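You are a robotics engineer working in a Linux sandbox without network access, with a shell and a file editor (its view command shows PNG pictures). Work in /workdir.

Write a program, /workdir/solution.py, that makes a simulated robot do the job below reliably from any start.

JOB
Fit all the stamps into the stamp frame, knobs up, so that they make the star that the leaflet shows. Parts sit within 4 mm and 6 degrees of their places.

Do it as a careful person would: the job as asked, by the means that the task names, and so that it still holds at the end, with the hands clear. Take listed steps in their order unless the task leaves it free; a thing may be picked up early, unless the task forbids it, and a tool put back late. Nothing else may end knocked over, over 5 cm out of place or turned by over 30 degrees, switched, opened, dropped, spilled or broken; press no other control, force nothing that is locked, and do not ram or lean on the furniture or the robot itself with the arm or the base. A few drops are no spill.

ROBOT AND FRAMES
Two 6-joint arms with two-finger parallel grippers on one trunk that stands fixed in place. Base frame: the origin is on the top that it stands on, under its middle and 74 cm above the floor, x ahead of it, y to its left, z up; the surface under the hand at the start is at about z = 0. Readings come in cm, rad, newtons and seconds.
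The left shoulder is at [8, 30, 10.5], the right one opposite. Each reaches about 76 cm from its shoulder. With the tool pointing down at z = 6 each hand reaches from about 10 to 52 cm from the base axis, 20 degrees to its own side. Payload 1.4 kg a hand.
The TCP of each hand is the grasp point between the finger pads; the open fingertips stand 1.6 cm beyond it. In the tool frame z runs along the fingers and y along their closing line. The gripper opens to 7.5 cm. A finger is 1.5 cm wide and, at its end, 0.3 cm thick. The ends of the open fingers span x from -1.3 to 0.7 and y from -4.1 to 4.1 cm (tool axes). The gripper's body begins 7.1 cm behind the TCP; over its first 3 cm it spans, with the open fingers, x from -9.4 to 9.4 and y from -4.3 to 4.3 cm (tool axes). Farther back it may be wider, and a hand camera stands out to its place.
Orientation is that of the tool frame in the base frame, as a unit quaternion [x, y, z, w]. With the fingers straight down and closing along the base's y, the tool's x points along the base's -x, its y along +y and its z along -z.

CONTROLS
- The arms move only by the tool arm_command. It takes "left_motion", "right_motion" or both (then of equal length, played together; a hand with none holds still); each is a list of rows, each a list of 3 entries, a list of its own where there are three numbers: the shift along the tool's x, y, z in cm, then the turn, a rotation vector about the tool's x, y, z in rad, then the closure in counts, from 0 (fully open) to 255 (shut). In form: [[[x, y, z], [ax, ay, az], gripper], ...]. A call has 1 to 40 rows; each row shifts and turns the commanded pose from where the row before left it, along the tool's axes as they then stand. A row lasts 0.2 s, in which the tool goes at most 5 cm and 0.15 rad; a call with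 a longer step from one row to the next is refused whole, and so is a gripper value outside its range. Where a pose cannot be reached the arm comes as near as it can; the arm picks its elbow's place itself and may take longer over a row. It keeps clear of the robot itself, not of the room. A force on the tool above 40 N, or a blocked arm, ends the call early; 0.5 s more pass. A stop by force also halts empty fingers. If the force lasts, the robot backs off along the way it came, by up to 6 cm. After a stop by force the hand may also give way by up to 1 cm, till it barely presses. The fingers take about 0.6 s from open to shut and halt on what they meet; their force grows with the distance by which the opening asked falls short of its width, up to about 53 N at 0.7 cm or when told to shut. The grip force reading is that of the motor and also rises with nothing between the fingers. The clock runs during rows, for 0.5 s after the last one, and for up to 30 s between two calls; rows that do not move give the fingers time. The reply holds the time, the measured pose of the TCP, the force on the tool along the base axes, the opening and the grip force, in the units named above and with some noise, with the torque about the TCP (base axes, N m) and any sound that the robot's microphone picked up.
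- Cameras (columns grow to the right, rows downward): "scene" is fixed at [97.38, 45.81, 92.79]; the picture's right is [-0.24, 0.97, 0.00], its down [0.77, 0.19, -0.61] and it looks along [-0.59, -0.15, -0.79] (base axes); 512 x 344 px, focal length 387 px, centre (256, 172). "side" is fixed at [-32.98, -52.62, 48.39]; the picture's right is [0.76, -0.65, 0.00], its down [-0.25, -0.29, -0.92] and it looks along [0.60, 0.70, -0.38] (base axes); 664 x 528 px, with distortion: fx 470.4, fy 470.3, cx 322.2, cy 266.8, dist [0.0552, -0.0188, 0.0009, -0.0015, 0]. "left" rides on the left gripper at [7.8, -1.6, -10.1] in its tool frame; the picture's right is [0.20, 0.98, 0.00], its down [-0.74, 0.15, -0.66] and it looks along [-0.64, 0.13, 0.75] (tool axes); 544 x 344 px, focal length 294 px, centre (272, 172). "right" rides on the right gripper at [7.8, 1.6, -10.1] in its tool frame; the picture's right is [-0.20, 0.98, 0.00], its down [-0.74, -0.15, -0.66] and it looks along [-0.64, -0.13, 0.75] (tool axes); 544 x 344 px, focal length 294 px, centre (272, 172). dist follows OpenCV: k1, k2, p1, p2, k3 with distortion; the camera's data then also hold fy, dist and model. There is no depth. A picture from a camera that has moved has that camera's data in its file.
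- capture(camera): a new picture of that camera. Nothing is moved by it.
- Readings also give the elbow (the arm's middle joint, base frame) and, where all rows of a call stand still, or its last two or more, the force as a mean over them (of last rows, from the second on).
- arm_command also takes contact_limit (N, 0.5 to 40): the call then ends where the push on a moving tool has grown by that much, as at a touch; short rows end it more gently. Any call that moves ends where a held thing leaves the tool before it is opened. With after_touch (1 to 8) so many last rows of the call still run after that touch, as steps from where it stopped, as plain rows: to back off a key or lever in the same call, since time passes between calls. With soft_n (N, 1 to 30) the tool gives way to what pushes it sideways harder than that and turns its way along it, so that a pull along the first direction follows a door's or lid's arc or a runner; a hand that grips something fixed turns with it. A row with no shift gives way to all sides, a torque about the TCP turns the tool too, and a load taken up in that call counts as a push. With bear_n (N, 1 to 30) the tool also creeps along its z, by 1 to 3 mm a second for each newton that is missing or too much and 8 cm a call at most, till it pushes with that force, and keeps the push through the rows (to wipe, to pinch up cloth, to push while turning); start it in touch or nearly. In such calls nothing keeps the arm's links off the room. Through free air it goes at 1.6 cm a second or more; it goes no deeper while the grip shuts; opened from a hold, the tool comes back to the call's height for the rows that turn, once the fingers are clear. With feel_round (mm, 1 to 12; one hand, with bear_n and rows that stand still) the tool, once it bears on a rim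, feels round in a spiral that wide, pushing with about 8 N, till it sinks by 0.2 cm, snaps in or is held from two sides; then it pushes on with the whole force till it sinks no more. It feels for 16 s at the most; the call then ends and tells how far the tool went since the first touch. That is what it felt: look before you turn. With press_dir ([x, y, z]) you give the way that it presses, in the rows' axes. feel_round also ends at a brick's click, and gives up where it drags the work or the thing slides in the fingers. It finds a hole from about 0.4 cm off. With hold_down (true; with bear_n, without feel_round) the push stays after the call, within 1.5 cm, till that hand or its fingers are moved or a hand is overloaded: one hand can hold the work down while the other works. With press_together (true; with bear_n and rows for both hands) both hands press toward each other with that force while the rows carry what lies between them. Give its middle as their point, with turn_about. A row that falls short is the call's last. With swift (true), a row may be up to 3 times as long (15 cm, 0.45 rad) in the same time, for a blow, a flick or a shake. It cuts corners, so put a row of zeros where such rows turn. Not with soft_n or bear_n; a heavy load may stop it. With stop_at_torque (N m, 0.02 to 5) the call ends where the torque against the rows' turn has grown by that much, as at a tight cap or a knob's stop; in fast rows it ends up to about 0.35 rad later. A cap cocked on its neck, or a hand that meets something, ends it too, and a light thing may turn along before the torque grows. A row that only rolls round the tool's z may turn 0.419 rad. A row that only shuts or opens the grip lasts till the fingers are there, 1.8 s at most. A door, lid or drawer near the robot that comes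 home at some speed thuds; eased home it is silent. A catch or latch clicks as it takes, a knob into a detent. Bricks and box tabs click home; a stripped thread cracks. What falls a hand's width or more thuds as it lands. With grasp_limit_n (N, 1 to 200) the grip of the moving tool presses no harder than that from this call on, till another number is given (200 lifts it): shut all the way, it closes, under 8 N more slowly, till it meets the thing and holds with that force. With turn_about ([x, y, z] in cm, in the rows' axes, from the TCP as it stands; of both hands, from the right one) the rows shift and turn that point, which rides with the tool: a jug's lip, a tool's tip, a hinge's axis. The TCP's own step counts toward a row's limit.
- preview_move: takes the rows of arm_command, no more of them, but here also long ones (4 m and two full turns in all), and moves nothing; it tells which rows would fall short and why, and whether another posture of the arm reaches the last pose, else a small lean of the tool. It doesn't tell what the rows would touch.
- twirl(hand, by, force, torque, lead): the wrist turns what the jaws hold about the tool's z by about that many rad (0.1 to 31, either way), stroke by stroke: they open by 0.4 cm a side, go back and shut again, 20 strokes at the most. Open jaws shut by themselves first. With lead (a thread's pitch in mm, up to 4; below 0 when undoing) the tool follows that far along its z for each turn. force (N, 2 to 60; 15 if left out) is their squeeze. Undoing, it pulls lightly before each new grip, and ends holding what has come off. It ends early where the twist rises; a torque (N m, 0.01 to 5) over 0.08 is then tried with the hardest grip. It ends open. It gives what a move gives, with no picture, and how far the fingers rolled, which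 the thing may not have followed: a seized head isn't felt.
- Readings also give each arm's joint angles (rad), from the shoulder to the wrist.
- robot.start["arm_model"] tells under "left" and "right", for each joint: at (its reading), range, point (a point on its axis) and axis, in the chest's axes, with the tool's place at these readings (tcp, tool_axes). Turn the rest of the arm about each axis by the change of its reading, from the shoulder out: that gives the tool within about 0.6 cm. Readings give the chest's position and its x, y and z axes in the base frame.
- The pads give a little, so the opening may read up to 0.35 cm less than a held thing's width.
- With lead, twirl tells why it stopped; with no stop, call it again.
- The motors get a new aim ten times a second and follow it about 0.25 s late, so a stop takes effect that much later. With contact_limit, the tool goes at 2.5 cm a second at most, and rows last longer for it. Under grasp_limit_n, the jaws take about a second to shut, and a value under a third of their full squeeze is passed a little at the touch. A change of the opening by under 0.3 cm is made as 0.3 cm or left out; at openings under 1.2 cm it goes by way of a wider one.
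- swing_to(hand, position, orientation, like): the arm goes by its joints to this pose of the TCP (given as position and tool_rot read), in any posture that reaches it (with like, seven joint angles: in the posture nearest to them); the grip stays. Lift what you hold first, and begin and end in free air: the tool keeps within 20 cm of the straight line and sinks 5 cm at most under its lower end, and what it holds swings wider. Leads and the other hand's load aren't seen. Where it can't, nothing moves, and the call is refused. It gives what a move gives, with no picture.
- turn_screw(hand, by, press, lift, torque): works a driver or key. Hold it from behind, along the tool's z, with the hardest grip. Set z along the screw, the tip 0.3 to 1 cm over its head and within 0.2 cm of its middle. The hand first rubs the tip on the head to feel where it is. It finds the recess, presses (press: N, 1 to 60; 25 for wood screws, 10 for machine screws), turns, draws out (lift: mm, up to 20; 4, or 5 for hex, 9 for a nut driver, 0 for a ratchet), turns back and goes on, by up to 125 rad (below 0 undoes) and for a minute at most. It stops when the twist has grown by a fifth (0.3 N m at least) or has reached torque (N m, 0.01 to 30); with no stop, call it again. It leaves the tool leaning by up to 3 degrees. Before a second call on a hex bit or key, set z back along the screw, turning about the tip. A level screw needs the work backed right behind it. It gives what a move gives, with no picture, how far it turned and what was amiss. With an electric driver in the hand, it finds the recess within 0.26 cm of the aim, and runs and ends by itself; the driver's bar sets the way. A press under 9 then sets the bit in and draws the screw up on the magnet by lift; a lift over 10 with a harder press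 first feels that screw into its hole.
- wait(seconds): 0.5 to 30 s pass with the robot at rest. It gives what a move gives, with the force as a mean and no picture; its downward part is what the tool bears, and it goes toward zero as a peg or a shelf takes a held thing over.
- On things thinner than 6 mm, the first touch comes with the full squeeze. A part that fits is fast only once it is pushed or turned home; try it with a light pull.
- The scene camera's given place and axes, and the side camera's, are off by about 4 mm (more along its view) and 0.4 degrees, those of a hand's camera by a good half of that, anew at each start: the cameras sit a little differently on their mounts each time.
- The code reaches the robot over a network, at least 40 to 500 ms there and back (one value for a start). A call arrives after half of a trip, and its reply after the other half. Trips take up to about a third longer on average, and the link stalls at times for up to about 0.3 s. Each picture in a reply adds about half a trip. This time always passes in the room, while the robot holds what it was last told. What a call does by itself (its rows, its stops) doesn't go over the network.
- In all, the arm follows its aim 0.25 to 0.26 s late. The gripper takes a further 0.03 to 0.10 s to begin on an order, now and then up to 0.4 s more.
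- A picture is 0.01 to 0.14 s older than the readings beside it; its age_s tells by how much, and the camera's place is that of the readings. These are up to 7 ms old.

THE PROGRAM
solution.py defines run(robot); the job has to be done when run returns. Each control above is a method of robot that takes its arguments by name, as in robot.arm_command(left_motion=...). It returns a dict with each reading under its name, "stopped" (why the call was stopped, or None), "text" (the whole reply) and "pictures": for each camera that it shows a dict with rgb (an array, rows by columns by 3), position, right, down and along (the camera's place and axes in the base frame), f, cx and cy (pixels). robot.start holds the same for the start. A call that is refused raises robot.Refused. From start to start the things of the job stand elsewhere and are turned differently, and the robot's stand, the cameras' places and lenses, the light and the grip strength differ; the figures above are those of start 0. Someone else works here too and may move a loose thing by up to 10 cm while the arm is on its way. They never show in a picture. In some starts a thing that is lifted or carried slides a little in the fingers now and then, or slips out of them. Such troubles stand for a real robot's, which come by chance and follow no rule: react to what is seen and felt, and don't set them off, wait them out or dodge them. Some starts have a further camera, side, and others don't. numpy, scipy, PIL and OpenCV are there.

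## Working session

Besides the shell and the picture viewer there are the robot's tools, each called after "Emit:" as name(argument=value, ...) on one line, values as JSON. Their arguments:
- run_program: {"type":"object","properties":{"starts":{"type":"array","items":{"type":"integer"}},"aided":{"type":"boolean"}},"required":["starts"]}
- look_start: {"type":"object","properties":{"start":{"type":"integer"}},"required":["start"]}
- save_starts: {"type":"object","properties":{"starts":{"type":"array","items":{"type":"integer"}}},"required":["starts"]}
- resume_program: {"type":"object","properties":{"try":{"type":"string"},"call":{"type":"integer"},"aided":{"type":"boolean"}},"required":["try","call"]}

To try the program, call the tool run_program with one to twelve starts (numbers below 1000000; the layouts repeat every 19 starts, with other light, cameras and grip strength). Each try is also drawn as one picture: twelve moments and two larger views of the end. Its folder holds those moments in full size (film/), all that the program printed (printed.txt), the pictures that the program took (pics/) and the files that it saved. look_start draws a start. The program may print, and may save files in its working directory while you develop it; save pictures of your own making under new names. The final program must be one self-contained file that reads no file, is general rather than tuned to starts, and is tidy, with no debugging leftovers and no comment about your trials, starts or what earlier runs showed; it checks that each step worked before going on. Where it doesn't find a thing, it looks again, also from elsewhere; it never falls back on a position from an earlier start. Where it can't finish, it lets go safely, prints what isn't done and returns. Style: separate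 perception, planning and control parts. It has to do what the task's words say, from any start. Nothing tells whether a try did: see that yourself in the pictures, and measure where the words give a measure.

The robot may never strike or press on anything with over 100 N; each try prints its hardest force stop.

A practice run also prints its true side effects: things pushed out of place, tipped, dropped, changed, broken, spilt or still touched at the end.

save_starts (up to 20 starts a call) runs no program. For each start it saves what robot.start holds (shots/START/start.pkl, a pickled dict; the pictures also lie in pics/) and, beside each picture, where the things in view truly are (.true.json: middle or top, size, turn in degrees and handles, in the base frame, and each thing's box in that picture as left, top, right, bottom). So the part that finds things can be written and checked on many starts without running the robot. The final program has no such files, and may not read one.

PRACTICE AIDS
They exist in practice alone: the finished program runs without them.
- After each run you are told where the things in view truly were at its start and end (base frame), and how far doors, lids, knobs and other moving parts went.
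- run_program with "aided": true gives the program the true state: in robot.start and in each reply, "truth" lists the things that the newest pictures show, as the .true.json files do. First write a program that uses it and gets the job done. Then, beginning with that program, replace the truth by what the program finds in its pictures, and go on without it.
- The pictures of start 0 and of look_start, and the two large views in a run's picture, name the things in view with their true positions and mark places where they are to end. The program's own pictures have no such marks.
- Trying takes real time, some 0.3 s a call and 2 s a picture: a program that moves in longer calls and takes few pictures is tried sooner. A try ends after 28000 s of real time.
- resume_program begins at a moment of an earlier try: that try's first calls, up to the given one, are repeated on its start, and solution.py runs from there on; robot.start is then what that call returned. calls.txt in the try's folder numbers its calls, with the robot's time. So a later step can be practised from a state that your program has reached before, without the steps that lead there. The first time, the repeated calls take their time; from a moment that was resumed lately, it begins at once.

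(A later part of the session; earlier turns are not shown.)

```bash
cd /workdir; cat src/d_pictures.py
```

```text
# ======================================================================================
# Perception: pictures and the fitting of shapes to them
# ======================================================================================

DIRECTIONS = 12                   # edges are sorted into so many directions
# Hue (degrees in the plane of log R/G and log B/G), its spread, and the least saturation.
HUES = {"blue": (122, 30, 0.2), "teal": (183, 25, 0.3), "red": (-2, 17, 0.3),
        "yellow": (-82, 15, 0.4), "wood": (-35, 17, 0.18)}


def ramp(values, low, high):
    return np.clip((values - low) / (high - low), 0, 1)


def camera_pose(shot):
    axes = np.array([shot["right"], shot["down"], shot["along"]]).T
    return pose(shot["position"], Rotation.from_matrix(axes).as_matrix())


class Picture:
    """One picture of a hand's camera, with the maps that the fitting reads."""

    def __init__(self, shot):
        rgb = cv2.GaussianBlur(shot["rgb"].astype(np.float32), (0, 0), 0.6)
        self.focal, self.centre = shot["f"], np.array([shot["cx"], shot["cy"]]) - 0.5
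        self.size = np.array(rgb.shape[1::-1])
        self.lab = cv2.cvtColor(rgb / 255, cv2.COLOR_RGB2Lab)
        self.colours = self.colour_maps(rgb)
        self.noise, self.texture, self.edge_distance = self.edge_maps()
        self.clear = np.pad(np.ones(self.size[::-1] - 6, np.uint8), 3)

    @staticmethod
    def colour_maps(rgb):
        level = np.log(rgb + 12)
        a, b = level[..., 0] - level[..., 1], level[..., 2] - level[..., 1]
        hue, saturation = np.degrees(np.arctan2(b, a)), np.hypot(a, b)
        maps = {name: ramp(np.abs((hue - middle + 180) % 360 - 180), 1.4 * spread, 0.7 * spread)
                * ramp(saturation, 0.7 * least, 1.3 * least)
                for name, (middle, spread, least) in HUES.items()}
        maps["white"] = ramp(saturation, 0.4, 0.2) * ramp(rgb.max(2), 45, 80)
        return maps

    def edge_maps(self):
        """The grain, how busy each spot is, and the distance to an edge of each direction."""
        gx, gy = cv2.Sobel(self.lab, -1, 1, 0) / 8, cv2.Sobel(self.lab, -1, 0, 1) / 8
        xx, yy, xy = (cv2.GaussianBlur(np.einsum("ijk,ijk->ij", a, b), (0, 0), 0.7)
                      for a, b in ((gx, gx), (gy, gy), (gx, gy)))
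        angle, strength = np.arctan2(2 * xy, xx - yy) / 2, np.sqrt(np.hypot(xx - yy, 2 * xy))
        noise = max(0.35, float(np.median(strength)))
        v, u = np.indices(strength.shape, np.float32)
        dx, dy = np.cos(angle), np.sin(angle)
        crest = strength > 3 * noise
        for s in (1, -1):
            crest &= strength >= cv2.remap(strength, u + s * dx, v + s * dy, cv2.INTER_LINEAR)
        bins = np.where(crest, np.floor(angle / np.pi * DIRECTIONS) % DIRECTIONS, -1)
        distance = [cv2.distanceTransform(((bins != k) & (bins != (k - 1) % DIRECTIONS))
                                          .astype(np.uint8), cv2.DIST_L2, 3)
                    for k in range(DIRECTIONS)]
        return noise, cv2.blur(crest.astype(np.float32), (21, 21)), np.array(distance)

    def cover(self, hulls, clear=0):
        """Rules out (or in) the pixels behind convex point sets, given in the camera's frame."""
        for hull in hulls:
            outline = cv2.convexHull(np.round(self.pixels(hull)).astype(np.int32))
            cv2.fillConvexPoly(self.clear, outline, clear)
            cv2.polylines(self.clear, [outline], True, clear, 9)

    def pixels(self, points):
        return self.centre + self.focal * points[..., :2] / np.maximum(points[..., 2:], 0.05)

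    def cells(self, points):
        """Array indices of the pixels that show these points of the camera's frame."""
        uv = np.clip(self.pixels(points) + 0.5, 0, self.size - 1).astype(int)
        return uv[..., 1], uv[..., 0]

    def shows(self, points):
        return self.clear[self.cells(points)] > 0

    def share(self, colour, points, unseen=0.0):
        """How much of the points (..., n, 3) shows the colour."""
        cells = self.cells(points)
        return np.where(self.clear[cells], self.colours[colour][cells], unseen).mean(-1)

    def edge_gap(self, points, normals):
        """How many pixels each point lies from an edge that runs across its normal."""
        bins = np.round(np.arctan2(normals[..., 1], normals[..., 0]) / np.pi * DIRECTIONS)
        return self.edge_distance[(bins.astype(int) % DIRECTIONS, *self.cells(points))]

    def nearest_edges(self, pixels, normals, spread):
        """Along each normal: how far off the likeliest edge lies, and how clear it is (0 to 1)."""
        steps = np.arange(-7, 7.1, 0.5)
        line = pixels[:, None] + steps[:, None] * normals[:, None]
        aside = normals[:, None, ::-1] * [1.5, -1.5]
        profile = sum(cv2.remap(self.lab, (line + k * aside).astype(np.float32), None,
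                                cv2.INTER_CUBIC, borderMode=cv2.BORDER_REPLICATE)
                      for k in (-1, 0, 1)) / 3
        slope = norm(profile[:, 2:] - profile[:, :-2])
        before, here, after = slope[:, :-2], slope[:, 1:-1], slope[:, 2:]
        offset = steps[2:-2] + (before - after) / np.minimum(before - 2 * here + after, -1e-6) / 4
        peak = (here >= before) & (here >= after)
        merit = peak * here / (here + 10 * self.noise) * np.exp(-(steps[2:-2] / spread) ** 2 / 2)
        best = np.arange(len(pixels)), merit.argmax(1)
        clarity = here[best] ** 2 / (here[best] ** 2 + (3 * self.noise) ** 2)
        return np.where(peak[best], offset[best], 0), clarity * peak[best]


@dataclass
class Fit:
    """A shape fitted to a picture, as a twist in its own frame from where it was expected."""
    twist: np.ndarray
    information: np.ndarray       # what the edges alone say about the twist
    pull: np.ndarray              # that information times the twist that they ask for
    seen: float                   # the share of its outline that is in view
    matched: float                # the share of that which lies on edges of the picture
    knob: float                   # the same for a stamp's knob alone
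    colour: float                 # the share of its patches in view that have their colour
    surprise: float               # how far the twist is from the expected, in deviations
    doubt: float                  # how many pixels off it could have been expected

    @property
    def convincing(self):
        """The wider the search and the poorer the colour (as in glare), the more must match."""
        needed = 0.55 + 0.13 * ramp(self.doubt, 2, 8) + 0.12 * ramp(self.colour, 0.5, 0.2)
        return self.matched > needed and self.surprise < 6

    def merit(self, expected):
        """For choosing among the ways in which a stamp may lie; flat or on a side is the likeliest."""
        stable = abs(np.sin(2 * slope_of(expected @ from_twist(self.twist)))) < 0.17
        return (self.matched + 0.3 * self.knob) * self.seen ** 0.2 + 0.1 * stable

    def identifies(self, shape):
        """Whether it tells the thing from others: a stamp by its colour, a white one by its knob too."""
        if not shape.is_stamp:
            return self.convincing
        return self.convincing and self.colour > 0.35 and (shape.name != "white" or self.knob > 0.35)


def facing_edges(shape, eye):
    """The edge samples that face an eye given in the shape's frame, a knob's outline included."""
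    edges = shape.underside if shape.is_stamp and eye[2] < PLATE / 2 else shape.edges
    edges = edges[((eye - edges[:, 0]) * edges[:, 2]).sum(1) > 0]
    if shape.is_stamp and norm(eye[:2]) > 0.3 * abs(eye[2]):
        aside = (KNOB_RADIUS - 0.05) * unit(np.cross(eye, Z))
        edges = np.vstack([edges, [(s * aside + z * Z, Z, 0.5 * unit(eye))
                                   for s in (1, -1) for z in (2.8, 3.2, 3.6)]])
    return edges


def as_seen(shape, eye):
    """A stamp's shape with only what an eye in its frame sees of it, the knob given more weight."""
    edges, solids = facing_edges(shape, eye), shape.solids - [0, 0, 0, 0.09]
    edges = edges[(edges[:, 0, 2] > NECK) | (np.arange(len(edges)) % 2 == 0)]
    sides = [shape.outline + share * (np.roll(shape.outline, 1, 0) - shape.outline) for share in (0.2, 0.5, 0.8)]
    points = np.vstack([shape.patches[shape.name], at_height(np.vstack(sides), 1.0)])
    shown = in_sight(eye, np.vstack([edges[:, 0], points]), solids)
    points = points[shown[len(edges):]]
    return replace(shape, edges=edges[shown[:len(edges)]], around=None,
                   patches={shape.name: points} if len(points) else {})


def likeness(picture, shape, edges, poses, tolerance):
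    """How well the shape at each pose (in the camera's frame) agrees with the picture."""
    rotations = np.swapaxes(poses[:, :3, :3], 1, 2)
    points, tangents = apply(poses, edges[:, 0]), edges[:, 1] @ rotations
    along = tangents[..., :2] * points[..., 2:] - points[..., :2] * tangents[..., 2:]
    reach = 1.5 + tolerance * picture.focal / np.maximum(points[..., 2], 1)
    near = np.maximum(0, 1 - picture.edge_gap(points, along[..., ::-1] * [1, -1]) / reach)
    facing = ((edges[:, 2] @ rotations) * points).sum(-1) < 0
    score = (np.where(picture.shows(points), near, 0.35) * facing).sum(1) / (facing.sum(1) + 1e-9)
    for colour, patch in shape.patches.items():
        score += 0.6 * picture.share(colour, apply(poses, patch), 0.4) / len(shape.patches)
        if shape.around is not None:
            score -= 0.3 * picture.share(colour, apply(poses, shape.around), 0.3)
    return score


def edge_rates(picture, placed, edges):
    """Pixels and normals of the edge samples, and how a twist of the shape moves them across."""
    points, tangents = apply(placed, edges[:, 0]), edges[:, 1] @ placed[:3, :3].T
    along = unit(tangents[:, :2] * points[:, 2:] - points[:, :2] * tangents[:, 2:])
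    normals = along[:, ::-1] * [1, -1]
    across = np.c_[normals, -(normals * points[:, :2]).sum(1) / points[:, 2]]
    across = (across * picture.focal / points[:, 2:]) @ placed[:3, :3]
    return picture.pixels(points), normals, np.c_[across, np.cross(edges[:, 0], across)]


def rough_twist(picture, shape, edges, expected, covariance, rates, doubt):
    """Scatters twists over the uncertainty, then again and again closer round the best of them."""
    random = np.random.default_rng(0)
    prior, stiffness = np.linalg.inv(covariance), rates.T @ rates / len(rates)
    size = apply(expected, edges[:, 0])[:, 2].mean() / picture.focal
    edges, best, spread = edges[::max(1, len(edges) // 45)], np.zeros((1, 6)), 1.5 * covariance
    for pixels in np.geomspace(doubt, 1, 3 + int(1.3 * np.log2(doubt))):
        scatter = random.standard_normal((int(min(150 + 20 * pixels, 600)), 6))
        twists = np.vstack([best, np.resize(best, scatter.shape) + scatter @ np.linalg.cholesky(spread).T])
        score = likeness(picture, shape, edges, expected @ from_twist(twists), 0.7 * pixels * size)
        best = twists[np.argsort(0.002 * ((twists @ prior) * twists).sum(1) - score)[:len(twists) // 20]]
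        spread = np.linalg.inv(3 * prior + stiffness / (0.3 * pixels) ** 2)
    return best[0]


def fit_shape(picture, shape, expected, covariance, blockers):
    """Fits a shape expected at a pose in the camera's frame; None if too little of it shows."""
    def in_view(placed, points, own):
        points = apply(placed, points)
        shown = picture.shows(points)
        solids = np.vstack([blockers, move_solids(placed, shape.solids, -own)])
        shown[shown] = in_sight(np.zeros(3), points[shown], solids)
        return shown

    def view(twist):
        placed = expected @ from_twist(twist)
        edges = facing_edges(shape, inverse(placed)[:3, 3])
        return placed, edges[in_view(placed, edges[:, 0], 0.09)], len(edges)

    twist, prior = np.zeros(6), np.linalg.inv(covariance)
    placed, edges, total = view(twist)
    if len(edges) < 12:
        return None
    rates = edge_rates(picture, placed, edges)[2]
    doubt = np.sqrt(((rates @ covariance) * rates).sum(1).mean())
    if doubt > 2:
        twist = rough_twist(picture, shape, edges, expected, covariance, rates, doubt)
    for step, spread in enumerate(np.minimum([2.5, 2.5, 2, 1.5, 1.2], 1 + doubt)):
        if step % 2 == 0:
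            placed, edges, total = view(twist)
            if len(edges) < 12:
                return None
        pixels, normals, rates = edge_rates(picture, expected @ from_twist(twist), edges)
        offsets, clarity = picture.nearest_edges(pixels, normals, spread)
        wanted = offsets + rates @ twist
        for _ in range(3):
            misses = wanted - rates @ twist
            weights = clarity * norm(edges[:, 2]) / (1 + (misses / (0.6 * spread)) ** 2)
            information, pull = rates.T @ (rates * weights[:, None]), rates.T @ (weights * wanted)
            twist = np.linalg.solve(information + prior, pull)
    placed = expected @ from_twist(twist)
    shades = [picture.colours[colour][picture.cells(apply(placed, patch))][in_view(placed, patch, 0.2)]
              for colour, patch in shape.patches.items()]
    shades = np.concatenate(shades + [[0.5]])
    matched = ramp(picture.edge_gap(apply(placed, edges[:, 0]), normals), 2.5, 1.5)
    matched *= ramp(np.abs(misses), 2.0, 1.0)
    knob = np.append(matched[edges[:, 0, 2] > NECK], 0.5)
    return Fit(twist, information, pull, len(edges) / total, matched.mean(), knob.mean(), shades.mean(),
               np.sqrt(twist @ prior @ twist), doubt)


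def likely_poses(picture, camera, shape, spots, stances, count, bunched=False):
    """The best few poses of a shape, among these stances at these spots, no two of them alike.

    At bunched spots a stance looks alike, so that what it hides of itself can be left out."""
    if not len(spots):
        return []
    to_camera, scores = inverse(camera) @ pose(spots), []
    for stance in stances:
        seen = as_seen(shape, (camera[:3, 3] - spots.mean(0) - stance[:3, 3]) @ stance[:3, :3]) if bunched else shape
        edges = seen.edges[::max(1, len(seen.edges) // 75)]
        scores.append(likeness(picture, seen, edges, to_camera @ stance, 0.4 + shape.radius / 20))
    scores = np.array(scores)
    found = []
    while len(found) < count and scores.max() > 0.7:
        k, spot = np.unravel_index(scores.argmax(), scores.shape)
        found.append(pose(spots[spot]) @ stances[k])
        turns = (stances[k] @ shape.like_turns)[:, :3, :3]
        alike = np.einsum("aij,bij->ab", stances[:, :3, :3], turns).max(1) > 2.85
        scores[np.ix_(alike, norm(spots - spots[spot]) < 3)] = 0
    return found


def level_stances(shape):
    """The ways in which a thing may stand on the table."""
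    if shape is LEAFLET:
        return level_pose(0, 0, np.radians(np.arange(-12, 13, 4)))
    return level_pose(0, 0, np.radians(np.arange(0, 360 / shape.turns, 10 if shape.radius < 6 else 5)))


def fallen_stances(shape):
    """The ways in which a dropped stamp may lie on a level ground: leaning, on a side, or on its knob."""
    rotations = [about(Z, heading) @ about(X, slope) @ about(Z, yaw - heading)
                 for slope, count in ((0, 1), (0.35, 6), (0.75, 10), (1.15, 14))
                 for heading in np.arange(count) * 2 * np.pi / count
                 for yaw in np.radians(np.arange(0, 360 / shape.turns, 18))]
    for outward, inradius in zip(shape.solids[0, :3, :3], shape.solids[0, :3 // shape.turns or 1, 3]):
        knob_down = np.arctan2(inradius - KNOB_RADIUS, KNOB_TOP - PLATE)
        rotations += [about(Z, heading) @ about(np.cross(Z, outward), QUARTER + more)
                      for more in (0, knob_down) for heading in np.radians(np.arange(0, 360, 10))]
    stances = pose((0, 0, 0), np.array(rotations)) @ pose(-Z)
    return pose(-apply(stances, shape.edges[:, 0])[..., 2].min(1)[:, None] * Z) @ stances
```

```bash
cd /workdir; sed -n 1,300p src/e_world.py
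```

```text
# ======================================================================================
# Perception: where the arms and the things truly are
# ======================================================================================

JOINTS = [0, 1, 3, 4, 5, 6]       # the readings that stand for a joint
# Deviations of a pose: x, y, z, and turns about x, y, z.
LEVEL = np.array([1.0, 1.0, 0.02, 0.002, 0.002, 0.15])         # lies flat, roughly there
ASKEW = np.array([1.0, 1.0, 0.7, 0.2, 0.2, 0.15])              # may rest on something
NUDGED = np.array([0.7, 0.7, 0, 0, 0, 0.08])
BRUSHED = np.array([0.03, 0.03, 0, 0, 0, 0.006])               # by a stamp that is put in beside it
GRIPPED = np.array([0.1, 0.1, 0.08, 0.01, 0.01, 0.025])
SLIPPED = np.array([0.15, 0.15, 0.45, 0.04, 0.04, 0.1])
RELEASED = np.array([0.12, 0.12, 0.015, 0.002, 0.002, 0.03])
SURE_VOTE, SURE_LEAD = 2.0, 0.25
MOST_PIVOT = np.radians(8)
FALL_REACH = 16.0                 # a stamp that falls comes to rest so near to where it was missed
WORKPLACE = 57.0                  # it reaches so far to either side of the leaflet's middle
FIT_ERROR = {"frame": (0.025, 0.0015), "leaflet": (0.6, 0.03), "fingers": (0.04, 0.02)}


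class Filter:
    """A Kalman filter over nodes, each of which owns a block of the state."""

    def __init__(self):
        self.covariance, self.nodes = np.zeros((0, 0)), []

    def add(self, node, deviation):
        size = len(self.covariance)
        node.block = slice(size, size + len(deviation))
        self.covariance = np.pad(self.covariance, (0, len(deviation)))
        self.nodes.append(node)
        self.loosen(node, deviation)

    def loosen(self, node, deviation, keep=1.0):
        """Adds doubt about a node; with keep under 1, what was known of it fades."""
        keep = np.broadcast_to(keep, len(deviation))
        self.covariance[node.block] *= keep[:, None]
        self.covariance[:, node.block] *= keep
        self.covariance[node.block, node.block] += np.diag(np.square(deviation))

    def spread(self, rates):
        return rates @ self.covariance @ rates.T

    def update(self, rates, information, pull, error):
        cross = self.covariance @ rates.T
        gain = cross @ np.linalg.inv(np.eye(6) + information @ (rates @ cross + error))
        self.covariance -= gain @ information @ cross.T
        self.covariance = (self.covariance + self.covariance.T) / 2
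        change = gain @ pull
        for node in self.nodes:
            node.correct(change[node.block])


@dataclass(eq=False)
class Body:
    """A rigid thing whose pose is estimated relative to what carries it (None: the table)."""
    shape: Shape
    parent: object
    pose: np.ndarray
    block: slice = None
    sightings: int = 0
    last_seen: int = -1           # the number of the last picture that it was fitted in
    missed: bool = False          # the last good look at its place did not show it
    doubted: bool = False         # it could not be fetched, so it may be something else
    taken: np.ndarray = None      # its pose in the hand when a hand last took it
    lost_at: np.ndarray = None    # where it fell out of a hand, until it is surely found again

    def correct(self, change):
        self.pose = self.pose @ from_twist(change)

    @property
    def pivoted(self):
        """Whether it has tipped in the fingers since it was taken."""
        return slope_of(inverse(self.taken) @ self.pose) > MOST_PIVOT

    def placed(self):
        return self.pose if self.parent is None else self.parent.placed() @ self.pose

    def whereabouts(self):
        return self.lost_at if self.missed and self.lost_at is not None else self.placed()[:3, 3]

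    def rates(self, size):
        """The body's twist in the base frame for a change of each element of the state."""
        rates = np.zeros((6, size)) if self.parent is None else self.parent.rates(size)
        rates[:, self.block] += adjoint(self.placed())
        return rates

    def solids(self, growth=0.0):
        return move_solids(self.placed(), self.shape.solids, growth)


def nearly_flat(stamp, lying):
    """Whether a stamp at this pose on its support is too low all round to rest on another thing."""
    heights = plate_corners(stamp.shape, lying)[:, 2] - (FRAME_FLOOR if stamp.parent else 0)
    return heights.max() < 0.85 and slope_of(lying) < 0.11


class ArmModel:
    """Maps an arm's joint readings to where its tool truly is."""
    OFFSET, PLAY, SAG, STAND = slice(0, 6), slice(6, 12), slice(12, 18), slice(18, 24)
    PLAY_DEVIATION = np.array([0.003, 0.0015, 0.002, 0.0025, 0.0025, 0.0025])
    DEVIATION = np.r_[0.015, 0.015, 0.02, 0.045, 0.045, 0.045, PLAY_DEVIATION,
                      0, 0.008, 0.015, 0.01, 0.01, 0, 1.0, 0.3, 0.7, 0.008, 0.012, 0]

    def __init__(self, side, start, estimator):
        build, tool = start["arm_model"][side], read_pose(start, side)
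        self.side, self.filter, self.block = side, estimator, None
        self.base = np.r_[build["point"][0][:2], 0]
        self.limits = np.array(build["range"])[JOINTS].T
        self.error, self.parked = np.zeros(24), False
        self.joints, self.opening = joints_of(self.base, tool), start[side + "_grip_width"]
        self.mount = inverse(tool) @ camera_pose(start["pictures"][side])
        self.camera, self.fingers = Body(None, self, self.mount), Body(None, self, pose())
        estimator.add(self, self.DEVIATION)
        estimator.add(self.camera, [0.22] * 3 + [0.005] * 3)
        estimator.add(self.fingers, [0.06] * 3 + [0.002] * 3)

    def correct(self, change):
        self.error += change

    def moved_to(self, tool):
        """Takes in a new reading. The play in a joint is drawn anew as that joint moves."""
        joints = joints_of(self.base, tool)
        keep, moved = np.ones(24), np.abs(joints - self.joints)
        keep[self.PLAY] = 0.3 + 0.7 * np.exp(-moved / 0.06)
        self.joints, self.error = joints, self.error * keep
        drift = 0.02 * min(1, moved.max())
        self.filter.loosen(self, self.DEVIATION * np.sqrt(1 - keep ** 2 + drift ** 2), keep)

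    def stand(self):
        return pose(self.base) @ from_twist(self.error[self.STAND]) @ pose(-self.base)

    def levers(self, q):
        tool, points, axes = chain(self.base, q)
        return (np.cross(apply(tool, WRIST + 3.6 * Z) - points, -Z) * axes).sum(-1) / 30

    def deflection(self, q):
        return self.error[self.OFFSET] + self.error[self.PLAY] + self.error[self.SAG] * self.levers(q)

    def links(self, q):
        """As chain, but as the arm truly stands at these readings."""
        tool, points, axes = chain(self.base, q + self.deflection(q))
        stand = self.stand()
        return stand @ tool, apply(stand, points), axes

    def placed(self):
        return self.links(self.joints)[0]

    def readings_for(self, tool):
        q = joints_of(self.base, inverse(self.stand()) @ tool)
        return q - self.deflection(q - self.deflection(q))

    def rates(self, size):
        _, points, axes = self.links(self.joints)
        turns = np.vstack([np.cross(points, axes).T, axes.T])
        rates = np.zeros((6, size))
        rates[:, self.block] = np.hstack([turns, turns, turns * self.levers(self.joints),
                                          adjoint(pose(self.base))])
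        return rates

    def solids(self, q=None, growth=0.0):
        """Boxes around the arm's links and its hand, as it stands or at other readings."""
        tool, points, axes = self.links(self.joints if q is None else q)
        solids = [move_solids(tool, box((-9.4, 9.4), (-5.5, 5.5), (-20, -6))),
                  move_solids(tool, box((-5, 1), (-5, 5), (-6, 1.6)))]
        for a, b in zip(points[1:4], points[2:5]):
            along = unit(b - a)
            link = pose(a, np.array([np.cross(axes[1], along), axes[1], along]).T)
            solids.append(move_solids(link, box((-5, 5), (-4.5, 4.5), (-4, norm(b - a) + 4))))
        return np.array(solids) + [0, 0, 0, growth]


class World:
    """All that the pictures have shown so far."""

    def __init__(self, start):
        self.filter = Filter()
        self.arms = {side: ArmModel(side, start, self.filter) for side in ("left", "right")}
        self.frame, self.leaflet, self.stamps = None, None, []
        self.pictures = 0
        self.daring = 0.0         # 0 to 1: how much of the margins round tall things is given up
        self.red_on_right = 0.0   # votes read off the leaflet's view from above
        self.frame_lead = np.zeros(4)     # of the frame's pose over those a rim's width away
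        self.fixtures = np.array([prism(circle(6.8), 0, 14), prism(circle(4), 14, 120)] +
                                 [prism(circle(4.5) + arm.base[:2], 0, 14)
                                  for arm in self.arms.values()])

    def things(self):
        return [body for body in (self.frame, self.leaflet, *self.stamps) if body]

    def solids(self, but=None):
        """The room that the robot's fixed parts and the things at known places take."""
        return np.vstack([self.fixtures] + [body.solids() for body in self.things()
                                            if body is not but and not body.missed])

    def held_by(self, arm):
        return next((stamp for stamp in self.stamps if stamp.parent is arm), None)

    def in_workplace(self, points):
        return np.abs(points[..., 1] - self.leaflet.placed()[1, 3]) < WORKPLACE if self.leaflet else True

    def lacking(self):
        """The shapes of which not all are known to be somewhere."""
        found = [body.shape for body in self.things() if body.sightings > 1 and not body.missed
                 and not body.doubted and self.in_workplace(body.placed()[:3, 3])]
        return [shape for shape in (LEAFLET, FRAME, *STAMPS.values())
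                if found.count(shape) < (4 if shape.is_stamp and shape.name != "yellow" else 1)
                or shape is FRAME and self.frame_lead.min() < SURE_LEAD
                or shape is LEAFLET and abs(self.red_on_right) < SURE_VOTE]

    def doubts(self):
        """Points near which another look is called for, each with how near."""
        lacking = self.lacking()
        doubts = [(body.whereabouts(), 8 if body.missed or body is self.frame else 4)
                  for body in self.things()
                  if body.shape in lacking and (body.missed or body.sightings < 2 or body is self.frame)]
        if self.leaflet and LEAFLET in lacking:
            doubts.append((apply(self.leaflet.placed(), np.array([[-3, -PLAN_MIDDLE[0], 0]]))[0], 4))
        return doubts

    def may_be_covered(self, body):
        """Whether a fallen stamp that is not found yet may lie on the body."""
        return any(norm(stamp.lost_at - body.placed()[:3, 3]) < FALL_REACH + body.shape.radius
                   for stamp in self.stamps if stamp is not body and stamp.lost_at is not None)

    def ground(self, points):
        """The height of the table or the frame's floor under these points."""
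        offsets = np.abs(apply(inverse(self.frame.placed()), points)[..., :2]).max(-1)
        return FRAME_FLOOR * (offsets < FRAME_OUTER / 2)

    def support(self, placed):
        """What a stamp at this pose lies on: the frame, or None for the table."""
        return self.frame if self.ground(placed[None, :3, 3])[0] else None

    def take_up(self, stamp, arm):
        grip = inverse(stamp.placed()) @ arm.placed()
        unsure = 1 if tumbled(stamp.placed()) else 3 * abs(grip[2, 1])
        self.rehome(stamp, arm, GRIPPED + unsure * SLIPPED, arm.placed() @ inverse(squared(grip)))
        stamp.taken, stamp.doubted = stamp.pose, False

    def put_down(self, stamp):
        """Lays a held stamp flat on what is under it."""
        parent = self.support(stamp.placed())
        under, height = (parent.placed(), FRAME_FLOOR) if parent else (pose(), 0)
        placed = inverse(under) @ stamp.placed()
        self.rehome(stamp, parent, RELEASED + slope_of(placed) * NUDGED,
                    under @ level_pose(*placed[:2, 3], yaw_of(placed), height))

    def level_out(self, stamp):
        """A stamp that is seen nearly flat on the table or the frame's floor lies quite flat."""
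        flat = level_pose(*stamp.pose[:2, 3], yaw_of(stamp.pose), FRAME_FLOOR if stamp.parent else 0)
        twist, rates = to_twist(inverse(stamp.pose) @ flat), np.eye(len(self.filter.covariance))[stamp.block]
        if nearly_flat(stamp, stamp.pose) and self.filter.spread(rates)[2, 2] > 0.03 ** 2:
            information = np.diag([0, 0, *LEVEL[2:5] ** -2, 0])
            self.filter.update(rates, information, information @ twist, 0)

    def lose(self, stamp):
        self.put_down(stamp)
        stamp.missed, stamp.sightings, stamp.lost_at = True, 0, stamp.placed()[:3, 3]

    def rehome(self, body, parent, deviation, placed=None):
        """Hands a body over to another carrier and forgets how exactly it was known."""
        placed = body.placed() if placed is None else placed
        body.parent, body.pose = parent, placed if parent is None else inverse(parent.placed()) @ placed
        self.filter.loosen(body, deviation, keep=0.0)
        if body is self.frame:
            self.frame_lead[:] = 0

    def observe(self, arm, shot):
        self.pictures += 1
        arm.moved_to(camera_pose(shot) @ inverse(arm.mount))
        if held := self.held_by(arm):
            self.filter.loosen(held, GRIPPED / 5)
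            for body in (self.frame, *self.stamps):
                reach = held.shape.radius + body.shape.radius
                if body is not held and held.placed()[2, 3] < FRAME_FLOOR + PLATE \
                        and norm(body.placed()[:3, 3] - held.placed()[:3, 3]) < reach:
                    self.filter.loosen(body, BRUSHED)
        look = Look(self, arm, Picture(shot))
        look.find_fingers()
        aim = apply(arm.camera.placed(), np.array([20 * Z]))[0]
        unmatched = [body for body in sorted(self.things(), key=lambda b: look.rank(b, aim))
                     if not look.follow(body, patient=False)]
        for body in unmatched:
            look.follow(body, patient=True)
        for shape in self.lacking():
            look.discover(shape)
        for stamp in self.stamps:
            if stamp.missed and (stamp.taken is not None or self.daring) and stamp.shape in self.lacking() \
                    or stamp is not held and look.poorly_fitted(stamp):
                look.find_fallen(stamp)
            if stamp in look.fits and stamp is not held:
                self.level_out(stamp)
        if self.leaflet and self.leaflet.last_seen == self.pictures:
            self.red_on_right += look.read_plan()
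        return look


class Look:
    """Brings the world up to date with one picture."""
```

```bash
cd /workdir; sed -n 301,600p src/e_world.py
```

```text
    def __init__(self, world, arm, picture):
        self.world, self.arm, self.picture, self.filter = world, arm, picture, world.filter
        self.fits = {}

    @staticmethod
    def rank(body, aim):
        return norm(body.placed()[:3, 3] - aim) + {FRAME: -12, LEAFLET: 99}.get(body.shape, 0)

    def blockers(self, subject):
        """The solids that may hide part of a body, in the camera's frame."""
        world, eye = self.world, self.arm.camera.placed()[:3, 3]
        growth = 0.25 if subject.shape is FRAME else -0.04
        way = subject.placed()[:3, 3] - eye
        solids = [world.fixtures] + [arm.solids() for arm in world.arms.values() if arm is not self.arm]
        for body in world.things():
            offset = body.placed()[:3, 3] - eye
            aside = norm(offset - way * np.clip(offset @ way / (way @ way), 0, 1))
            if body is not subject and not body.missed \
                    and aside < body.shape.radius + subject.shape.radius + 3:
                solids.append(body.solids(0.15 if body.parent is self.arm else growth))
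        return move_solids(inverse(self.arm.camera.placed()), np.vstack(solids))

    def relative_rates(self, body):
        """How the state moves the body, in its own frame, as the camera sees it."""
        size = len(self.filter.covariance)
        own = np.zeros((6, size)) if body.block is None else body.rates(size)
        return adjoint(inverse(body.placed())) @ (own - self.arm.camera.rates(size))

    def fit_error(self, body):
        """The covariance of what a fit gets wrong; a stamp's size tells its distance poorly."""
        error = np.diag(np.repeat(FIT_ERROR.get(body.shape.name, (0.03, 0.012)), 3) ** 2)
        if body.shape.is_stamp:
            eye = (inverse(body.placed()) @ self.arm.camera.placed())[:3, 3]
            error[:3, :3] += np.outer(eye, eye) * (0.06 / body.shape.radius) ** 2
        return error

    def fit(self, body, slack=0 * LEVEL):
        covariance = self.filter.spread(self.relative_rates(body)) + np.diag(slack ** 2)
        covariance += np.diag(np.repeat(FIT_ERROR.get(body.shape.name, (0.04, 0.008)), 3) ** 2)
        return fit_shape(self.picture, body.shape, inverse(self.arm.camera.placed()) @ body.placed(),
                         covariance, self.blockers(body))

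    def realign(self, frame, fit):
        """The frame's edges run side by side, so its fit may be a rim's width off: weighs that."""
        world = self.world
        for _ in range(3):
            here = frame.pose @ from_twist(fit.twist)
            here = level_pose(*here[:2, 3], yaw_of(here))
            rivals = [Body(FRAME, None, here @ pose((FRAME_OUTER - FRAME_INNER) / 2 * way))
                      for way in (X, -X, Y, -Y)]
            fits = [self.fit(rival, NUDGED / 4) or fit for rival in rivals]
            leads = [0.12 if norm((rival.pose @ from_twist(f.twist) - here)[:2, 3]) < 0.4
                     else fit.matched - f.matched for rival, f in zip(rivals, fits)]
            world.frame_lead += min(1, fit.seen / 0.35) * np.array(leads)
            best = world.frame_lead.argmin()
            if world.frame_lead[best] > -0.04:
                break
            world.rehome(frame, None, LEVEL / 3, rivals[best].pose)
            fit = self.fit(frame) or fits[best]
        return fit

    def accept(self, body, fit):
        if body.shape is FRAME and self.world.frame_lead.min() < SURE_LEAD:
            fit = self.realign(body, fit)
        distrust = 1 + 20 * max(0, 0.8 - fit.matched) + 2 * (body.sightings == 0)
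        self.filter.update(self.relative_rates(body), fit.information, fit.pull,
                           distrust ** 2 * self.fit_error(body))
        body.sightings, body.last_seen, body.missed = body.sightings + 1, self.world.pictures, False
        if body.sightings > 1:
            body.lost_at = None
        self.fits[body] = fit

    def find_fingers(self):
        """Finds where the fingers are from the camera, then leaves their pixels out."""
        fingers = self.arm.fingers
        fingers.shape = fingers_shape(self.arm.opening)
        if self.arm.opening > 2 and fingers.sightings < 6:
            covariance = self.filter.spread(self.relative_rates(fingers)) + np.eye(6) * 1e-5
            fit = fit_shape(self.picture, fingers.shape, inverse(self.arm.camera.pose) @ fingers.pose,
                            covariance, np.zeros((0, 12, 4)))
            if fit and fit.matched > 0.7:
                self.accept(fingers, fit)
        to_camera = inverse(self.arm.camera.pose) @ fingers.pose
        self.picture.cover([apply(to_camera, hull) for hull in hand_hulls(self.arm.opening)])
        if held := self.world.held_by(self.arm):
            knob = np.vstack([at_height(circle(0.3), z) for z in (PLATE - 0.3, KNOB_TOP + 0.5)])
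            self.picture.cover([apply(inverse(self.arm.camera.pose) @ held.pose, knob)], 1)

    def distance(self, body):
        return norm(body.placed()[:3, 3] - self.arm.camera.placed()[:3, 3])

    def follow(self, body, patient):
        """Fits a known body; False if that needs patience: shifted poses, or a body that is gone."""
        points = apply(inverse(self.arm.camera.placed()) @ body.placed(), body.shape.edges[:, 0])
        fit = self.distance(body) < 65 and self.picture.shows(points).mean() > 0.06 and self.fit(body)
        if not fit:
            return True
        if fit.seen < (0.25 if body.shape.is_stamp else 0.12 if fit.doubt > 2.5 else 0.04):
            return body.shape is not FRAME
        if body.missed and body.shape.is_stamp and not (fit.identifies(body.shape) and fit.matched > 0.65):
            return True
        if fit.convincing and (fit.matched > 0.8 or self.distance(body) > 30):
            self.accept(body, fit)
            return True
        if patient:
            plain = fit.seen > (0.4 if body.shape.is_stamp else 0.2) and not self.world.may_be_covered(body)
            if plain and self.find_shifted(body, fit):
                return True
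            if fit.convincing:
                self.accept(body, fit)
            elif plain and self.distance(body) < 45 and fit.matched < 0.4 + 0.15 * (fit.colour < 0.15):
                body.missed = not isinstance(body.parent, ArmModel)
        return patient

    def find_shifted(self, body, fit):
        """Looks for a poorly fitting body ever farther from its place; True if it fits better there."""
        slacks = [SLIPPED if body.parent is self.arm else NUDGED / 3]
        if not fit.convincing:
            slacks += [NUDGED, ASKEW] if body.shape.is_stamp else [NUDGED]
        for slack in slacks:
            wider = self.fit(body, slack)
            if wider and slack is ASKEW and body.parent is not self.arm \
                    and (wider.matched < 0.78 or nearly_flat(body, body.pose @ from_twist(wider.twist))):
                continue
            if wider and wider.convincing and wider.matched > max(0.7, fit.matched + 0.15):
                self.filter.loosen(body, slack)
                if body.shape is FRAME and slack is NUDGED:
                    self.world.frame_lead[:] = 0
                self.accept(body, wider)
                return True
        if body.shape is FRAME and fit.matched < 0.7 and not body.missed:
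            body.missed = True
            self.discover(FRAME, fit.matched + 0.2)
            body.missed = False
        return body in self.fits

    def search_spots(self, shape):
        """Where on the table such a thing could be, going by colour."""
        camera = self.arm.camera.placed()
        x = np.arange(44, 62, 1.0) if shape is LEAFLET else np.arange(-4, 72, 0.8)
        spots = stack(x[:, None], camera[1, 3] + np.arange(-50, 50, x[1] - x[0]), 0).reshape(-1, 3)
        spots = spots[norm(spots - camera[:3, 3]) < 55]
        colour, patch = next(iter(shape.patches.items()))
        if shape is not LEAFLET:
            patch = at_height(circle(0.42 * shape.radius, 8), PLATE)
        probes = apply(inverse(camera) @ pose(spots), patch)
        likely = self.picture.share(colour, probes) > (0.45 if shape.is_stamp else 0.2)
        if colour == "white":
            likely &= self.picture.texture[self.picture.cells(probes)].mean(-1) > 0.05
        spots = spots[likely]
        if shape.is_stamp and len(spots):
            known = self.world.solids()
            spots = spots[distance_to(known, spots + Z) > 0.8]
            spots = spots[in_sight(camera[:3, 3], spots + PLATE * Z, known)]
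        return spots if shape.is_stamp else spots[::2]

    def discover(self, shape, least=0.0):
        """Searches the picture for things of a shape that stand on the table and aren't known yet."""
        if not shape.is_stamp and not self.has_room(shape, None):
            return
        finds = []
        for guess in likely_poses(self.picture, self.arm.camera.placed(), shape, self.search_spots(shape),
                                  level_stances(shape), 6 if shape.is_stamp else 3):
            fit = self.fit(Body(shape, None, guess), LEVEL)
            if fit and fit.identifies(shape) and fit.matched > least \
                    and fit.seen > (0.6 if shape.is_stamp else 0.25):
                finds.append((fit.matched, guess @ from_twist(fit.twist)))
        for _, found in sorted(finds, key=lambda find: -find[0]):
            eye = self.arm.camera.placed()[:3, 3]
            spot = eye + (found[:3, 3] - eye) * eye[2] / (eye[2] - found[2, 3])
            body = Body(shape, None, level_pose(*spot[:2], yaw_of(found)))
            fit = self.fit(body, LEVEL) if self.has_room(shape, body.pose) else None
            if fit and fit.convincing:
                self.accept(self.enrol(body), fit)

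    def poorly_fitted(self, stamp):
        """Whether a stamp is taken to lie askew, though its fit leaves room for a better one."""
        fit = self.fits.get(stamp)
        return fit and slope_of(stamp.pose) > 0.15 and (fit.matched < 0.8 or fit.knob < 0.6)

    def fallen_spots(self, stamp):
        """Bunches of spots on which a missed stamp could lie, round where its colour shows."""
        world, shape, camera = self.world, stamp.shape, self.arm.camera.placed()
        eye, steps = camera[:3, 3], np.arange(-FALL_REACH, FALL_REACH, 0.7)
        spots = stamp.whereabouts() * [1, 1, 0] + stack(steps[:, None], steps, 3).reshape(-1, 3)
        spots = spots[norm(spots - eye) < 36]
        probes = spots[:, None] + circle(0.3 * shape.radius, 8) @ camera[:3, :2].T
        alike = np.vstack([world.fixtures, world.leaflet.solids()] +
                          [other.solids(0.3) for other in world.stamps
                           if other.shape is shape and not other.missed])
        explained = ~in_sight(eye, (1.4 * probes - 0.4 * eye).reshape(-1, 3), alike).reshape(probes.shape[:2])
        local = apply(inverse(camera), probes)
        colour = self.picture.colours[shape.name][self.picture.cells(local)] * self.picture.shows(local)
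        if shape.name == "white":
            colour *= self.picture.texture[self.picture.cells(local)] > 0.05
        shares = (colour * ~explained).mean(1)
        grid = np.linspace(-1, 1, 7) * (1 + 0.3 * shape.radius)
        grid = stack(grid[:, None], grid, 0).reshape(-1, 3)
        for _ in range(3):
            if shares.max(initial=0) < 0.3:
                return
            near = norm(spots - spots[shares.argmax()]) < 1.3 * shape.radius
            middle = np.average(spots[near], 0, shares[near] ** 2)
            grounds = FRAME_FLOOR + np.array([0, PLATE, KNOB_TOP]) if world.ground(middle[None]) else [0]
            yield np.vstack([eye + (middle - eye) * (eye[2] - z - 1.6) / (eye[2] - middle[2]) - 1.6 * Z + grid
                             for z in grounds])
            shares[near] = 0

    def find_fallen(self, stamp):
        """Searches round a stamp's last place for it, however it may lie; a better fit replaces a poor one."""
        world, shape, finds = self.world, stamp.shape, []
        least = self.fits[stamp].merit(stamp.pose) + 0.08 if stamp in self.fits else 0
        missed, stamp.missed = stamp.missed, True
        for spots in self.fallen_spots(stamp):
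            for guess in likely_poses(self.picture, self.arm.camera.placed(), shape, spots,
                                      fallen_stances(shape), 24, bunched=True):
                body = Body(shape, None, guess)
                for slack in (ASKEW / 1.5, ASKEW / 2):
                    if fit := self.fit(body, slack):
                        body.pose = body.pose @ from_twist(fit.twist)
                fit = fit and fit.matched > 0.6 and self.could_lie(shape, body.pose) and self.fit(body, ASKEW / 6)
                if fit and fit.identifies(shape) and fit.matched > 0.72 and fit.knob > 0.45 and fit.seen > 0.5:
                    finds.append((fit.merit(body.pose), fit, body.pose))
        stamp.missed = missed
        merit, fit, found = max(finds, key=lambda find: find[0], default=(0, None, None))
        if merit > least:
            world.rehome(stamp, world.support(found), ASKEW, found)
            stamp.sightings = 0
            self.accept(stamp, fit)

    def could_lie(self, shape, placed):
        """Whether a stamp at this pose rests on something, and is not sunk into it."""
        points = apply(placed, shape.edges[:, 0])
        lowest = (points[:, 2] - self.world.ground(points)).min()
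        return lowest > -0.7 and min(lowest, distance_to(self.world.solids(), points).min()) < 1 \
            and self.has_room(shape, placed)

    def has_room(self, shape, placed):
        """Whether such a thing can be there, beside all that is known."""
        if not shape.is_stamp:
            return all(body.missed or body.shape is not shape for body in self.world.things())
        core = apply(placed, at_height(np.vstack([0.5 * shape.outline, [0, 0]]), 1.0))
        return distance_to(self.world.solids(), core).min() > 0

    def enrol(self, body):
        """Enters a newly found body, in the place of a missed one of its shape if there is one."""
        world = self.world
        missed = [known for known in world.things() if known.shape is body.shape and known.missed]
        if missed:
            known = min(missed, key=lambda b: norm(b.placed()[:3, 3] - body.pose[:3, 3]))
            placed = min(body.pose @ body.shape.like_turns,
                         key=lambda T: abs(yaw_of(inverse(known.placed()) @ T)))
            world.rehome(known, None, LEVEL, placed)
            return known
        self.filter.add(body, LEVEL)
        if body.shape.is_stamp:
            world.stamps.append(body)
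        else:
            setattr(world, body.shape.name, body)
        return body

    def read_plan(self):
        """Votes on whether the leaflet's view from above has red on the right of white."""
        placed = inverse(self.arm.camera.placed()) @ self.world.leaflet.placed()
        vote = 0.0
        for place in star_places():
            if place.colour in ("red", "teal"):
                spot = place.nominal[:2, 3] + circle(1.1, 6)
                points = apply(placed, on_leaflet(PLAN_MIDDLE + spot * PLAN_SIDE / FRAME_OUTER))
                redder = self.picture.share("red", points) - self.picture.share("teal", points)
                vote += redder if place.colour == "red" else -redder
        return vote
```

```bash
cd /workdir; cat src/f_paths.py
```

```text
# ======================================================================================
# Planning: free paths
# ======================================================================================

TRAVEL_HEIGHT = 11.2              # of the TCP: a held stamp passes over all knobs
NEAR_KNOB = 3.2                   # the distance from a grip at which the last look is taken
LOW_MARGIN, TALL_MARGIN, ARM_MARGIN = 0.35, 1.5, 3.0
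JOINT_MARGIN, LEAST_BEND = 0.04, 0.15
STANCE_SCALE = np.array([35, 1, 1, 12, 20, 20])      # cm of hand travel for each unit of a stance
RAILING = box((71, 90), (-200, 200), (-10, 60))
# What stands on the next workplace to the right, with y counted from the leaflet's middle.
NEIGHBOURS = np.array([box((18, 40), (-200, -59), (0, 12)), box((24, 35), (-200, -62), (0, 22)),
                       move_solids(pose([51, -76, 0]), LEAFLET.solids[0])])


def hand_balls(arm, opening):
    """Balls (x, y, z, radius) in the tool frame that cover the hand and its camera."""
    balls = list(itertools.product((-7.5, -4.4, -1.2), (-3.3, 0, 3.3), [-9.0], [2.0]))
    balls += [(WRIST[0, 0], 0, -12.5, 3.4), (*arm.mount[:3, 3], 1.9)]
    balls += [(*arm.mount[:3, 3] * [share, share, 1.15], 1.5) for share in (0.35, 0.7)]
    for z in (1.1, 0.3, -0.6, -1.6, -2.8, -4.2, -5.8):
        back, front, thickness = (np.interp(-z, -FINGER[:, 0], size) for size in FINGER.T[1:])
        radius = max(0.45, 0.6 * thickness)
        balls += [(*arm.fingers.pose[:3, 3] + [x, sign * (opening + thickness) / 2, z], radius)
                  for x in np.linspace(back + radius, front - radius, 3) for sign in (1, -1)]
    return np.array(balls)


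def stance_of(arm, tool):
    """The wrist's azimuth and radius, the TCP's height, and the tool's roll, pitch and lean."""
    wrist = apply(tool, WRIST)[0] - arm.base
    azimuth = np.arctan2(wrist[1], wrist[0])
    turns = Rotation.from_matrix(about(Z, -azimuth) @ tool[:3, :3] @ DOWN).as_euler("ZYX")
    return np.r_[azimuth, norm(wrist[:2]), tool[2, 3], turns]


def tool_at(arm, stance):
    azimuth, radius, height, roll, pitch, lean = np.moveaxis(stance, -1, 0)
    rotation = about(Z, azimuth + roll) @ about(Y, pitch) @ about(X, lean) @ DOWN
    position = arm.base + stack(radius * np.cos(azimuth), radius * np.sin(azimuth), 0)
    position = position - rotation @ WRIST[0]
    position[..., 2] = height
    return pose(position, rotation)


def detours(start, goal, count=200):
    """Lists of stances from start to goal: the direct one, then ever longer ones with two corners."""
    random = np.random.default_rng(0)
    shares = np.sort(random.choice([0, 0.5, 1], (count, 2, 3)), 1)[..., [0, 1, 1, 2, 2, 2]]
    corners = start + shares * (goal - start)
    corners[..., 0] += random.choice([0, 0, 0, -0.4, 0.4], (count, 1))
    corners[..., 1] = np.minimum(corners[..., 1], random.uniform(15, 50, (count, 1)))
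    corners[::2, :, 4] = np.minimum(corners[::2, :, 4], random.uniform(-0.2, 0.1, (count // 2, 1)))
    ways = [np.array([start, *pair, goal]) for pair in corners]
    return [[start, goal]] + sorted(ways, key=lambda way: norm(np.diff(way, axis=0) * STANCE_SCALE).sum())


def raised(tool, height):
    """The tool lifted by a height: straight up, or backing off as well if it lies very flat."""
    backing = np.maximum(0, norm(tool[..., :2, 2]) - 0.6)[..., None] * tool[..., :3, 2] * [1, 1, 0]
    return pose(np.asarray(height)[..., None] * (Z - 1.6 * backing)) @ tool


def hovering(tool):
    return raised(tool, np.maximum(0, TRAVEL_HEIGHT - tool[..., 2, 3]))


def above(tool):
    """The tool at travel height, or higher if it works on top of other stamps."""
    return raised(tool, max(5.2, TRAVEL_HEIGHT - tool[2, 3]))


def lead_in(placed, grip):
    """Where the tool's last approach begins: over the knob, or back along the fingers."""
    return placed @ (grip @ pose(-NEAR_KNOB * Z) if tumbled(placed) else raised(grip, NEAR_KNOB))


def viewing(tool, farther=0.0):
    """A pose above the tool's, more upright and drawn back, that shows the spot where it would be."""
    out = tool[:3, 2] * [1, 1, 0]
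    if out @ tool[:3, 0] > 0:
        return above(tool)
    upright = about(unit(np.cross(Z, out)), 0.4 * np.arcsin(min(1, norm(out))))
    position = tool[:3, 3] - 15 * out + farther * unit(tool[:3, 0] * [1, 1, 0])
    return pose(np.r_[position[:2], above(tool)[2, 3]], upright @ tool[:3, :3])


def straight(start, goal, count=8):
    return start @ from_twist(np.linspace(0, 1, count)[:, None] * to_twist(inverse(start) @ goal))


def joint_room(arm, q):
    """How far the joints are from their limits and the elbow from being stretched."""
    room = np.minimum(q - arm.limits[0], arm.limits[1] - q).min(-1)
    return np.minimum(room, q[..., 2] - ELBOW_BEND - LEAST_BEND)


class Space:
    """What one arm has to keep clear of."""

    def __init__(self, world, arm, opening, others, ignoring=()):
        self.arm, self.hand = arm, hand_balls(arm, opening)
        self.low = [body for body in (world.frame, *world.stamps)
                    if body and not body.missed and body.parent is not arm and body not in ignoring]
        self.load = np.vstack([np.zeros((0, 3))] + [apply(stamp.pose, stamp.shape.edges[::4, 0])
                                                    for stamp in world.stamps if stamp.parent is arm])
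        if world.leaflet:
            middle = world.leaflet.placed()[1, 3]
            leaflet = world.leaflet.solids()
        else:
            middle = 34.0
            leaflet = np.vstack([move_solids(pose([48, y, 0]), LEAFLET.solids) for y in (-40, 0, 40)])
        self.own_base = prism(circle(4.2) + arm.base[:2], 0, 14)[None]
        fixtures = [solid for solid in world.fixtures if distance_to(solid[None], arm.base + Z) > 0]
        neighbours = move_solids(pose(middle * Y), NEIGHBOURS, -2.5 * world.daring)
        self.tall = np.vstack([leaflet, neighbours, [RAILING], fixtures, *others])
        self.margin, self.frame = TALL_MARGIN - world.daring, world.frame

    def clearance(self, tools):
        """For each pose of the tool, the room left beyond the margins; negative if there is none."""
        q = self.arm.readings_for(tools)
        _, points, axes = self.arm.links(q)
        hand, radii = apply(tools, self.hand[:, :3]), self.hand[:, 3]
        links = np.linspace(points[:, 1:4], points[:, 2:5], 5, axis=1).reshape(len(q), -1, 3)
        motor = points[:, 4:5] + 7 * axes[:, 4:5]
        tall = np.hstack([distance_to(self.tall, hand) - radii,
                          distance_to(self.tall, apply(tools, self.load)),
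                          distance_to(self.tall, links) - 4.2, distance_to(self.tall, motor) - 3.4])
        upper_arm = np.linspace(points[:, 1], points[:, 2], 7, axis=1)
        own = np.minimum(distance_to(self.own_base, hand),
                         norm(hand[:, :, None] - upper_arm[:, None]).min(-1) - 4.2)
        gaps = np.minimum(hand[..., 2], own - 0.6)
        for body in self.low:
            near = norm(hand - body.placed()[:3, 3]) < body.shape.radius + 7
            if near.any():
                bulk = move_solids(body.placed(), body.shape.bulk)
                gaps[near] = np.minimum(gaps[near], distance_to(bulk, hand[near]))
        return np.minimum.reduce([tall.min(1) - self.margin, (gaps - radii).min(1) - LOW_MARGIN,
                                  50 * (joint_room(self.arm, q) - JOINT_MARGIN)])

    def headroom(self, tools):
        """For each pose of the tool, how far a carried stamp stays over all knobs."""
        load = apply(tools, self.load)
        over_frame = bool(self.frame) and norm(load - self.frame.placed()[:3, 3]) < FRAME.radius + 2
        return (load[..., 2] - FRAME_FLOOR * over_frame).min(1, initial=99) - KNOB_TOP - PAD - LOW_MARGIN

    def lets_down(self, tool, spare=0.0):
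        """Whether the tool can come down from travel height to this pose."""
        return self.clearance(straight(hovering(tool), tool, 6)).min() > spare

    def lets_take(self, shape, placed, grip, spare=0.0):
        """Whether the tool can come down to a grip on a stamp that lies so."""
        if not tumbled(placed):
            return self.lets_down(placed @ grip, spare)
        lead = lead_in(placed, grip)
        tools = np.vstack([straight(hovering(lead), lead, 5), straight(lead, placed @ grip, 4)])
        own = distance_to(move_solids(placed, shape.bulk), apply(tools, self.hand[:, :3])) - self.hand[:, 3]
        return own.min() - LOW_MARGIN > spare and self.clearance(tools).min() > spare

    def route(self, goal):
        """Legs of poses from where the tool is to a goal at travel height; None if there is none.

        A hand that begins too close to something may leave, if it gets no closer on the way."""
        start = hovering(self.arm.placed())
        for stances in detours(stance_of(self.arm, start), stance_of(self.arm, goal)):
            legs = [tool_at(self.arm, np.linspace(a, b, 2 + int(norm((b - a) * STANCE_SCALE) / 1.5)))
                    for a, b in zip(stances, stances[1:])]
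            tools = np.concatenate([start[None], *legs])
            room = np.minimum(self.clearance(tools), self.headroom(tools))
            free = np.maximum.accumulate(room > 0)
            if free[-1] and room[free].min() > 0 and room.min() > min(room[0], 0) - 0.3:
                return [straight(self.arm.placed(), start), *legs]
        return None


def parking_poses(world, arm):
    """Poses, best first, in which an arm is raised and turned out of the other's way."""
    stances = [(np.sign(arm.base[1]) * np.radians(azimuth), 22, 28, 0, -0.8, 0) for azimuth in (70, 40, 10)]
    tools = tool_at(arm, np.array(stances))
    return tools[Space(world, arm, 0, []).clearance(tools) > 0]


# ======================================================================================
# Planning: where to look
# ======================================================================================

class Search:
    """Chooses views that show most of the table that hasn't been searched yet."""
    RINGS = (18, 13, 0.0), (28, 14, 0.05), (37, 15, 0.1), (42, 14, 0.35)     # radius, height, tilt

    def __init__(self, world):
        self.world, self.random = world, np.random.default_rng(world.pictures)
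        self.spots = stack(np.arange(2, 70, 3.5)[:, None], np.arange(-90, 91, 3.5), 1.5).reshape(-1, 3)
        self.unseen = np.ones(len(self.spots))

    def shown(self, camera, solids):
        """Which spots a hand's camera at this pose shows well, past the fingers and these solids."""
        x, y, z = apply(inverse(camera), self.spots).T
        shown = (z > 5) & (np.abs(x) < 0.8 * z) & (np.abs(y) < 0.48 * z) & (norm(stack(x, y, z)) < 42)
        shown &= (np.abs(x) > 0.3 * z) | (y < 0.02 * z)
        shown[shown] = in_sight(camera[:3, 3], self.spots[shown], solids)
        return shown

    def screens(self, arm):
        world = self.world
        return np.vstack([world.fixtures, *([world.leaflet.solids()] if world.leaflet else []),
                          *(other.solids() for other in world.arms.values() if other is not arm)])

    def note(self, arm):
        self.unseen[self.shown(arm.camera.placed(), self.screens(arm))] *= 0.2

    def hopes(self):
        hopes = np.ones(len(self.spots))
        for point, spread in self.world.doubts():
            hopes += 1500 / spread ** 2 * np.exp(-(norm(self.spots - point) / spread) ** 2 / 2)
        return hopes * self.unseen * self.world.in_workplace(self.spots)

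    def views(self, active):
        """Arms and poses of their tools, the most rewarding first."""
        hopes, views = self.hopes(), []
        for arm in self.world.arms.values():
            stances = np.array([(azimuth, radius, height, 0, -tilt, 0) for radius, height, tilt in self.RINGS
                                for azimuth in np.arange(-1.6, 1.7, 0.2)])
            stances[:, [0, 1, 3]] += self.random.uniform(-1, 1, (len(stances), 3)) * [0.1, 2, 0.4]
            effort = 5 + 8 * (arm is not active) + norm(
                (stances - stance_of(arm, arm.placed())) * [3, 0.08, 0, 1.5, 1.5, 0])
            tools, screens = tool_at(arm, stances), self.screens(arm)
            views += [(hopes[self.shown(tool @ arm.mount, screens)].sum() / cost, arm, tool)
                      for tool, cost in zip(tools, effort)]
        return [view[1:] for view in sorted(views, key=lambda view: -view[0])]
```

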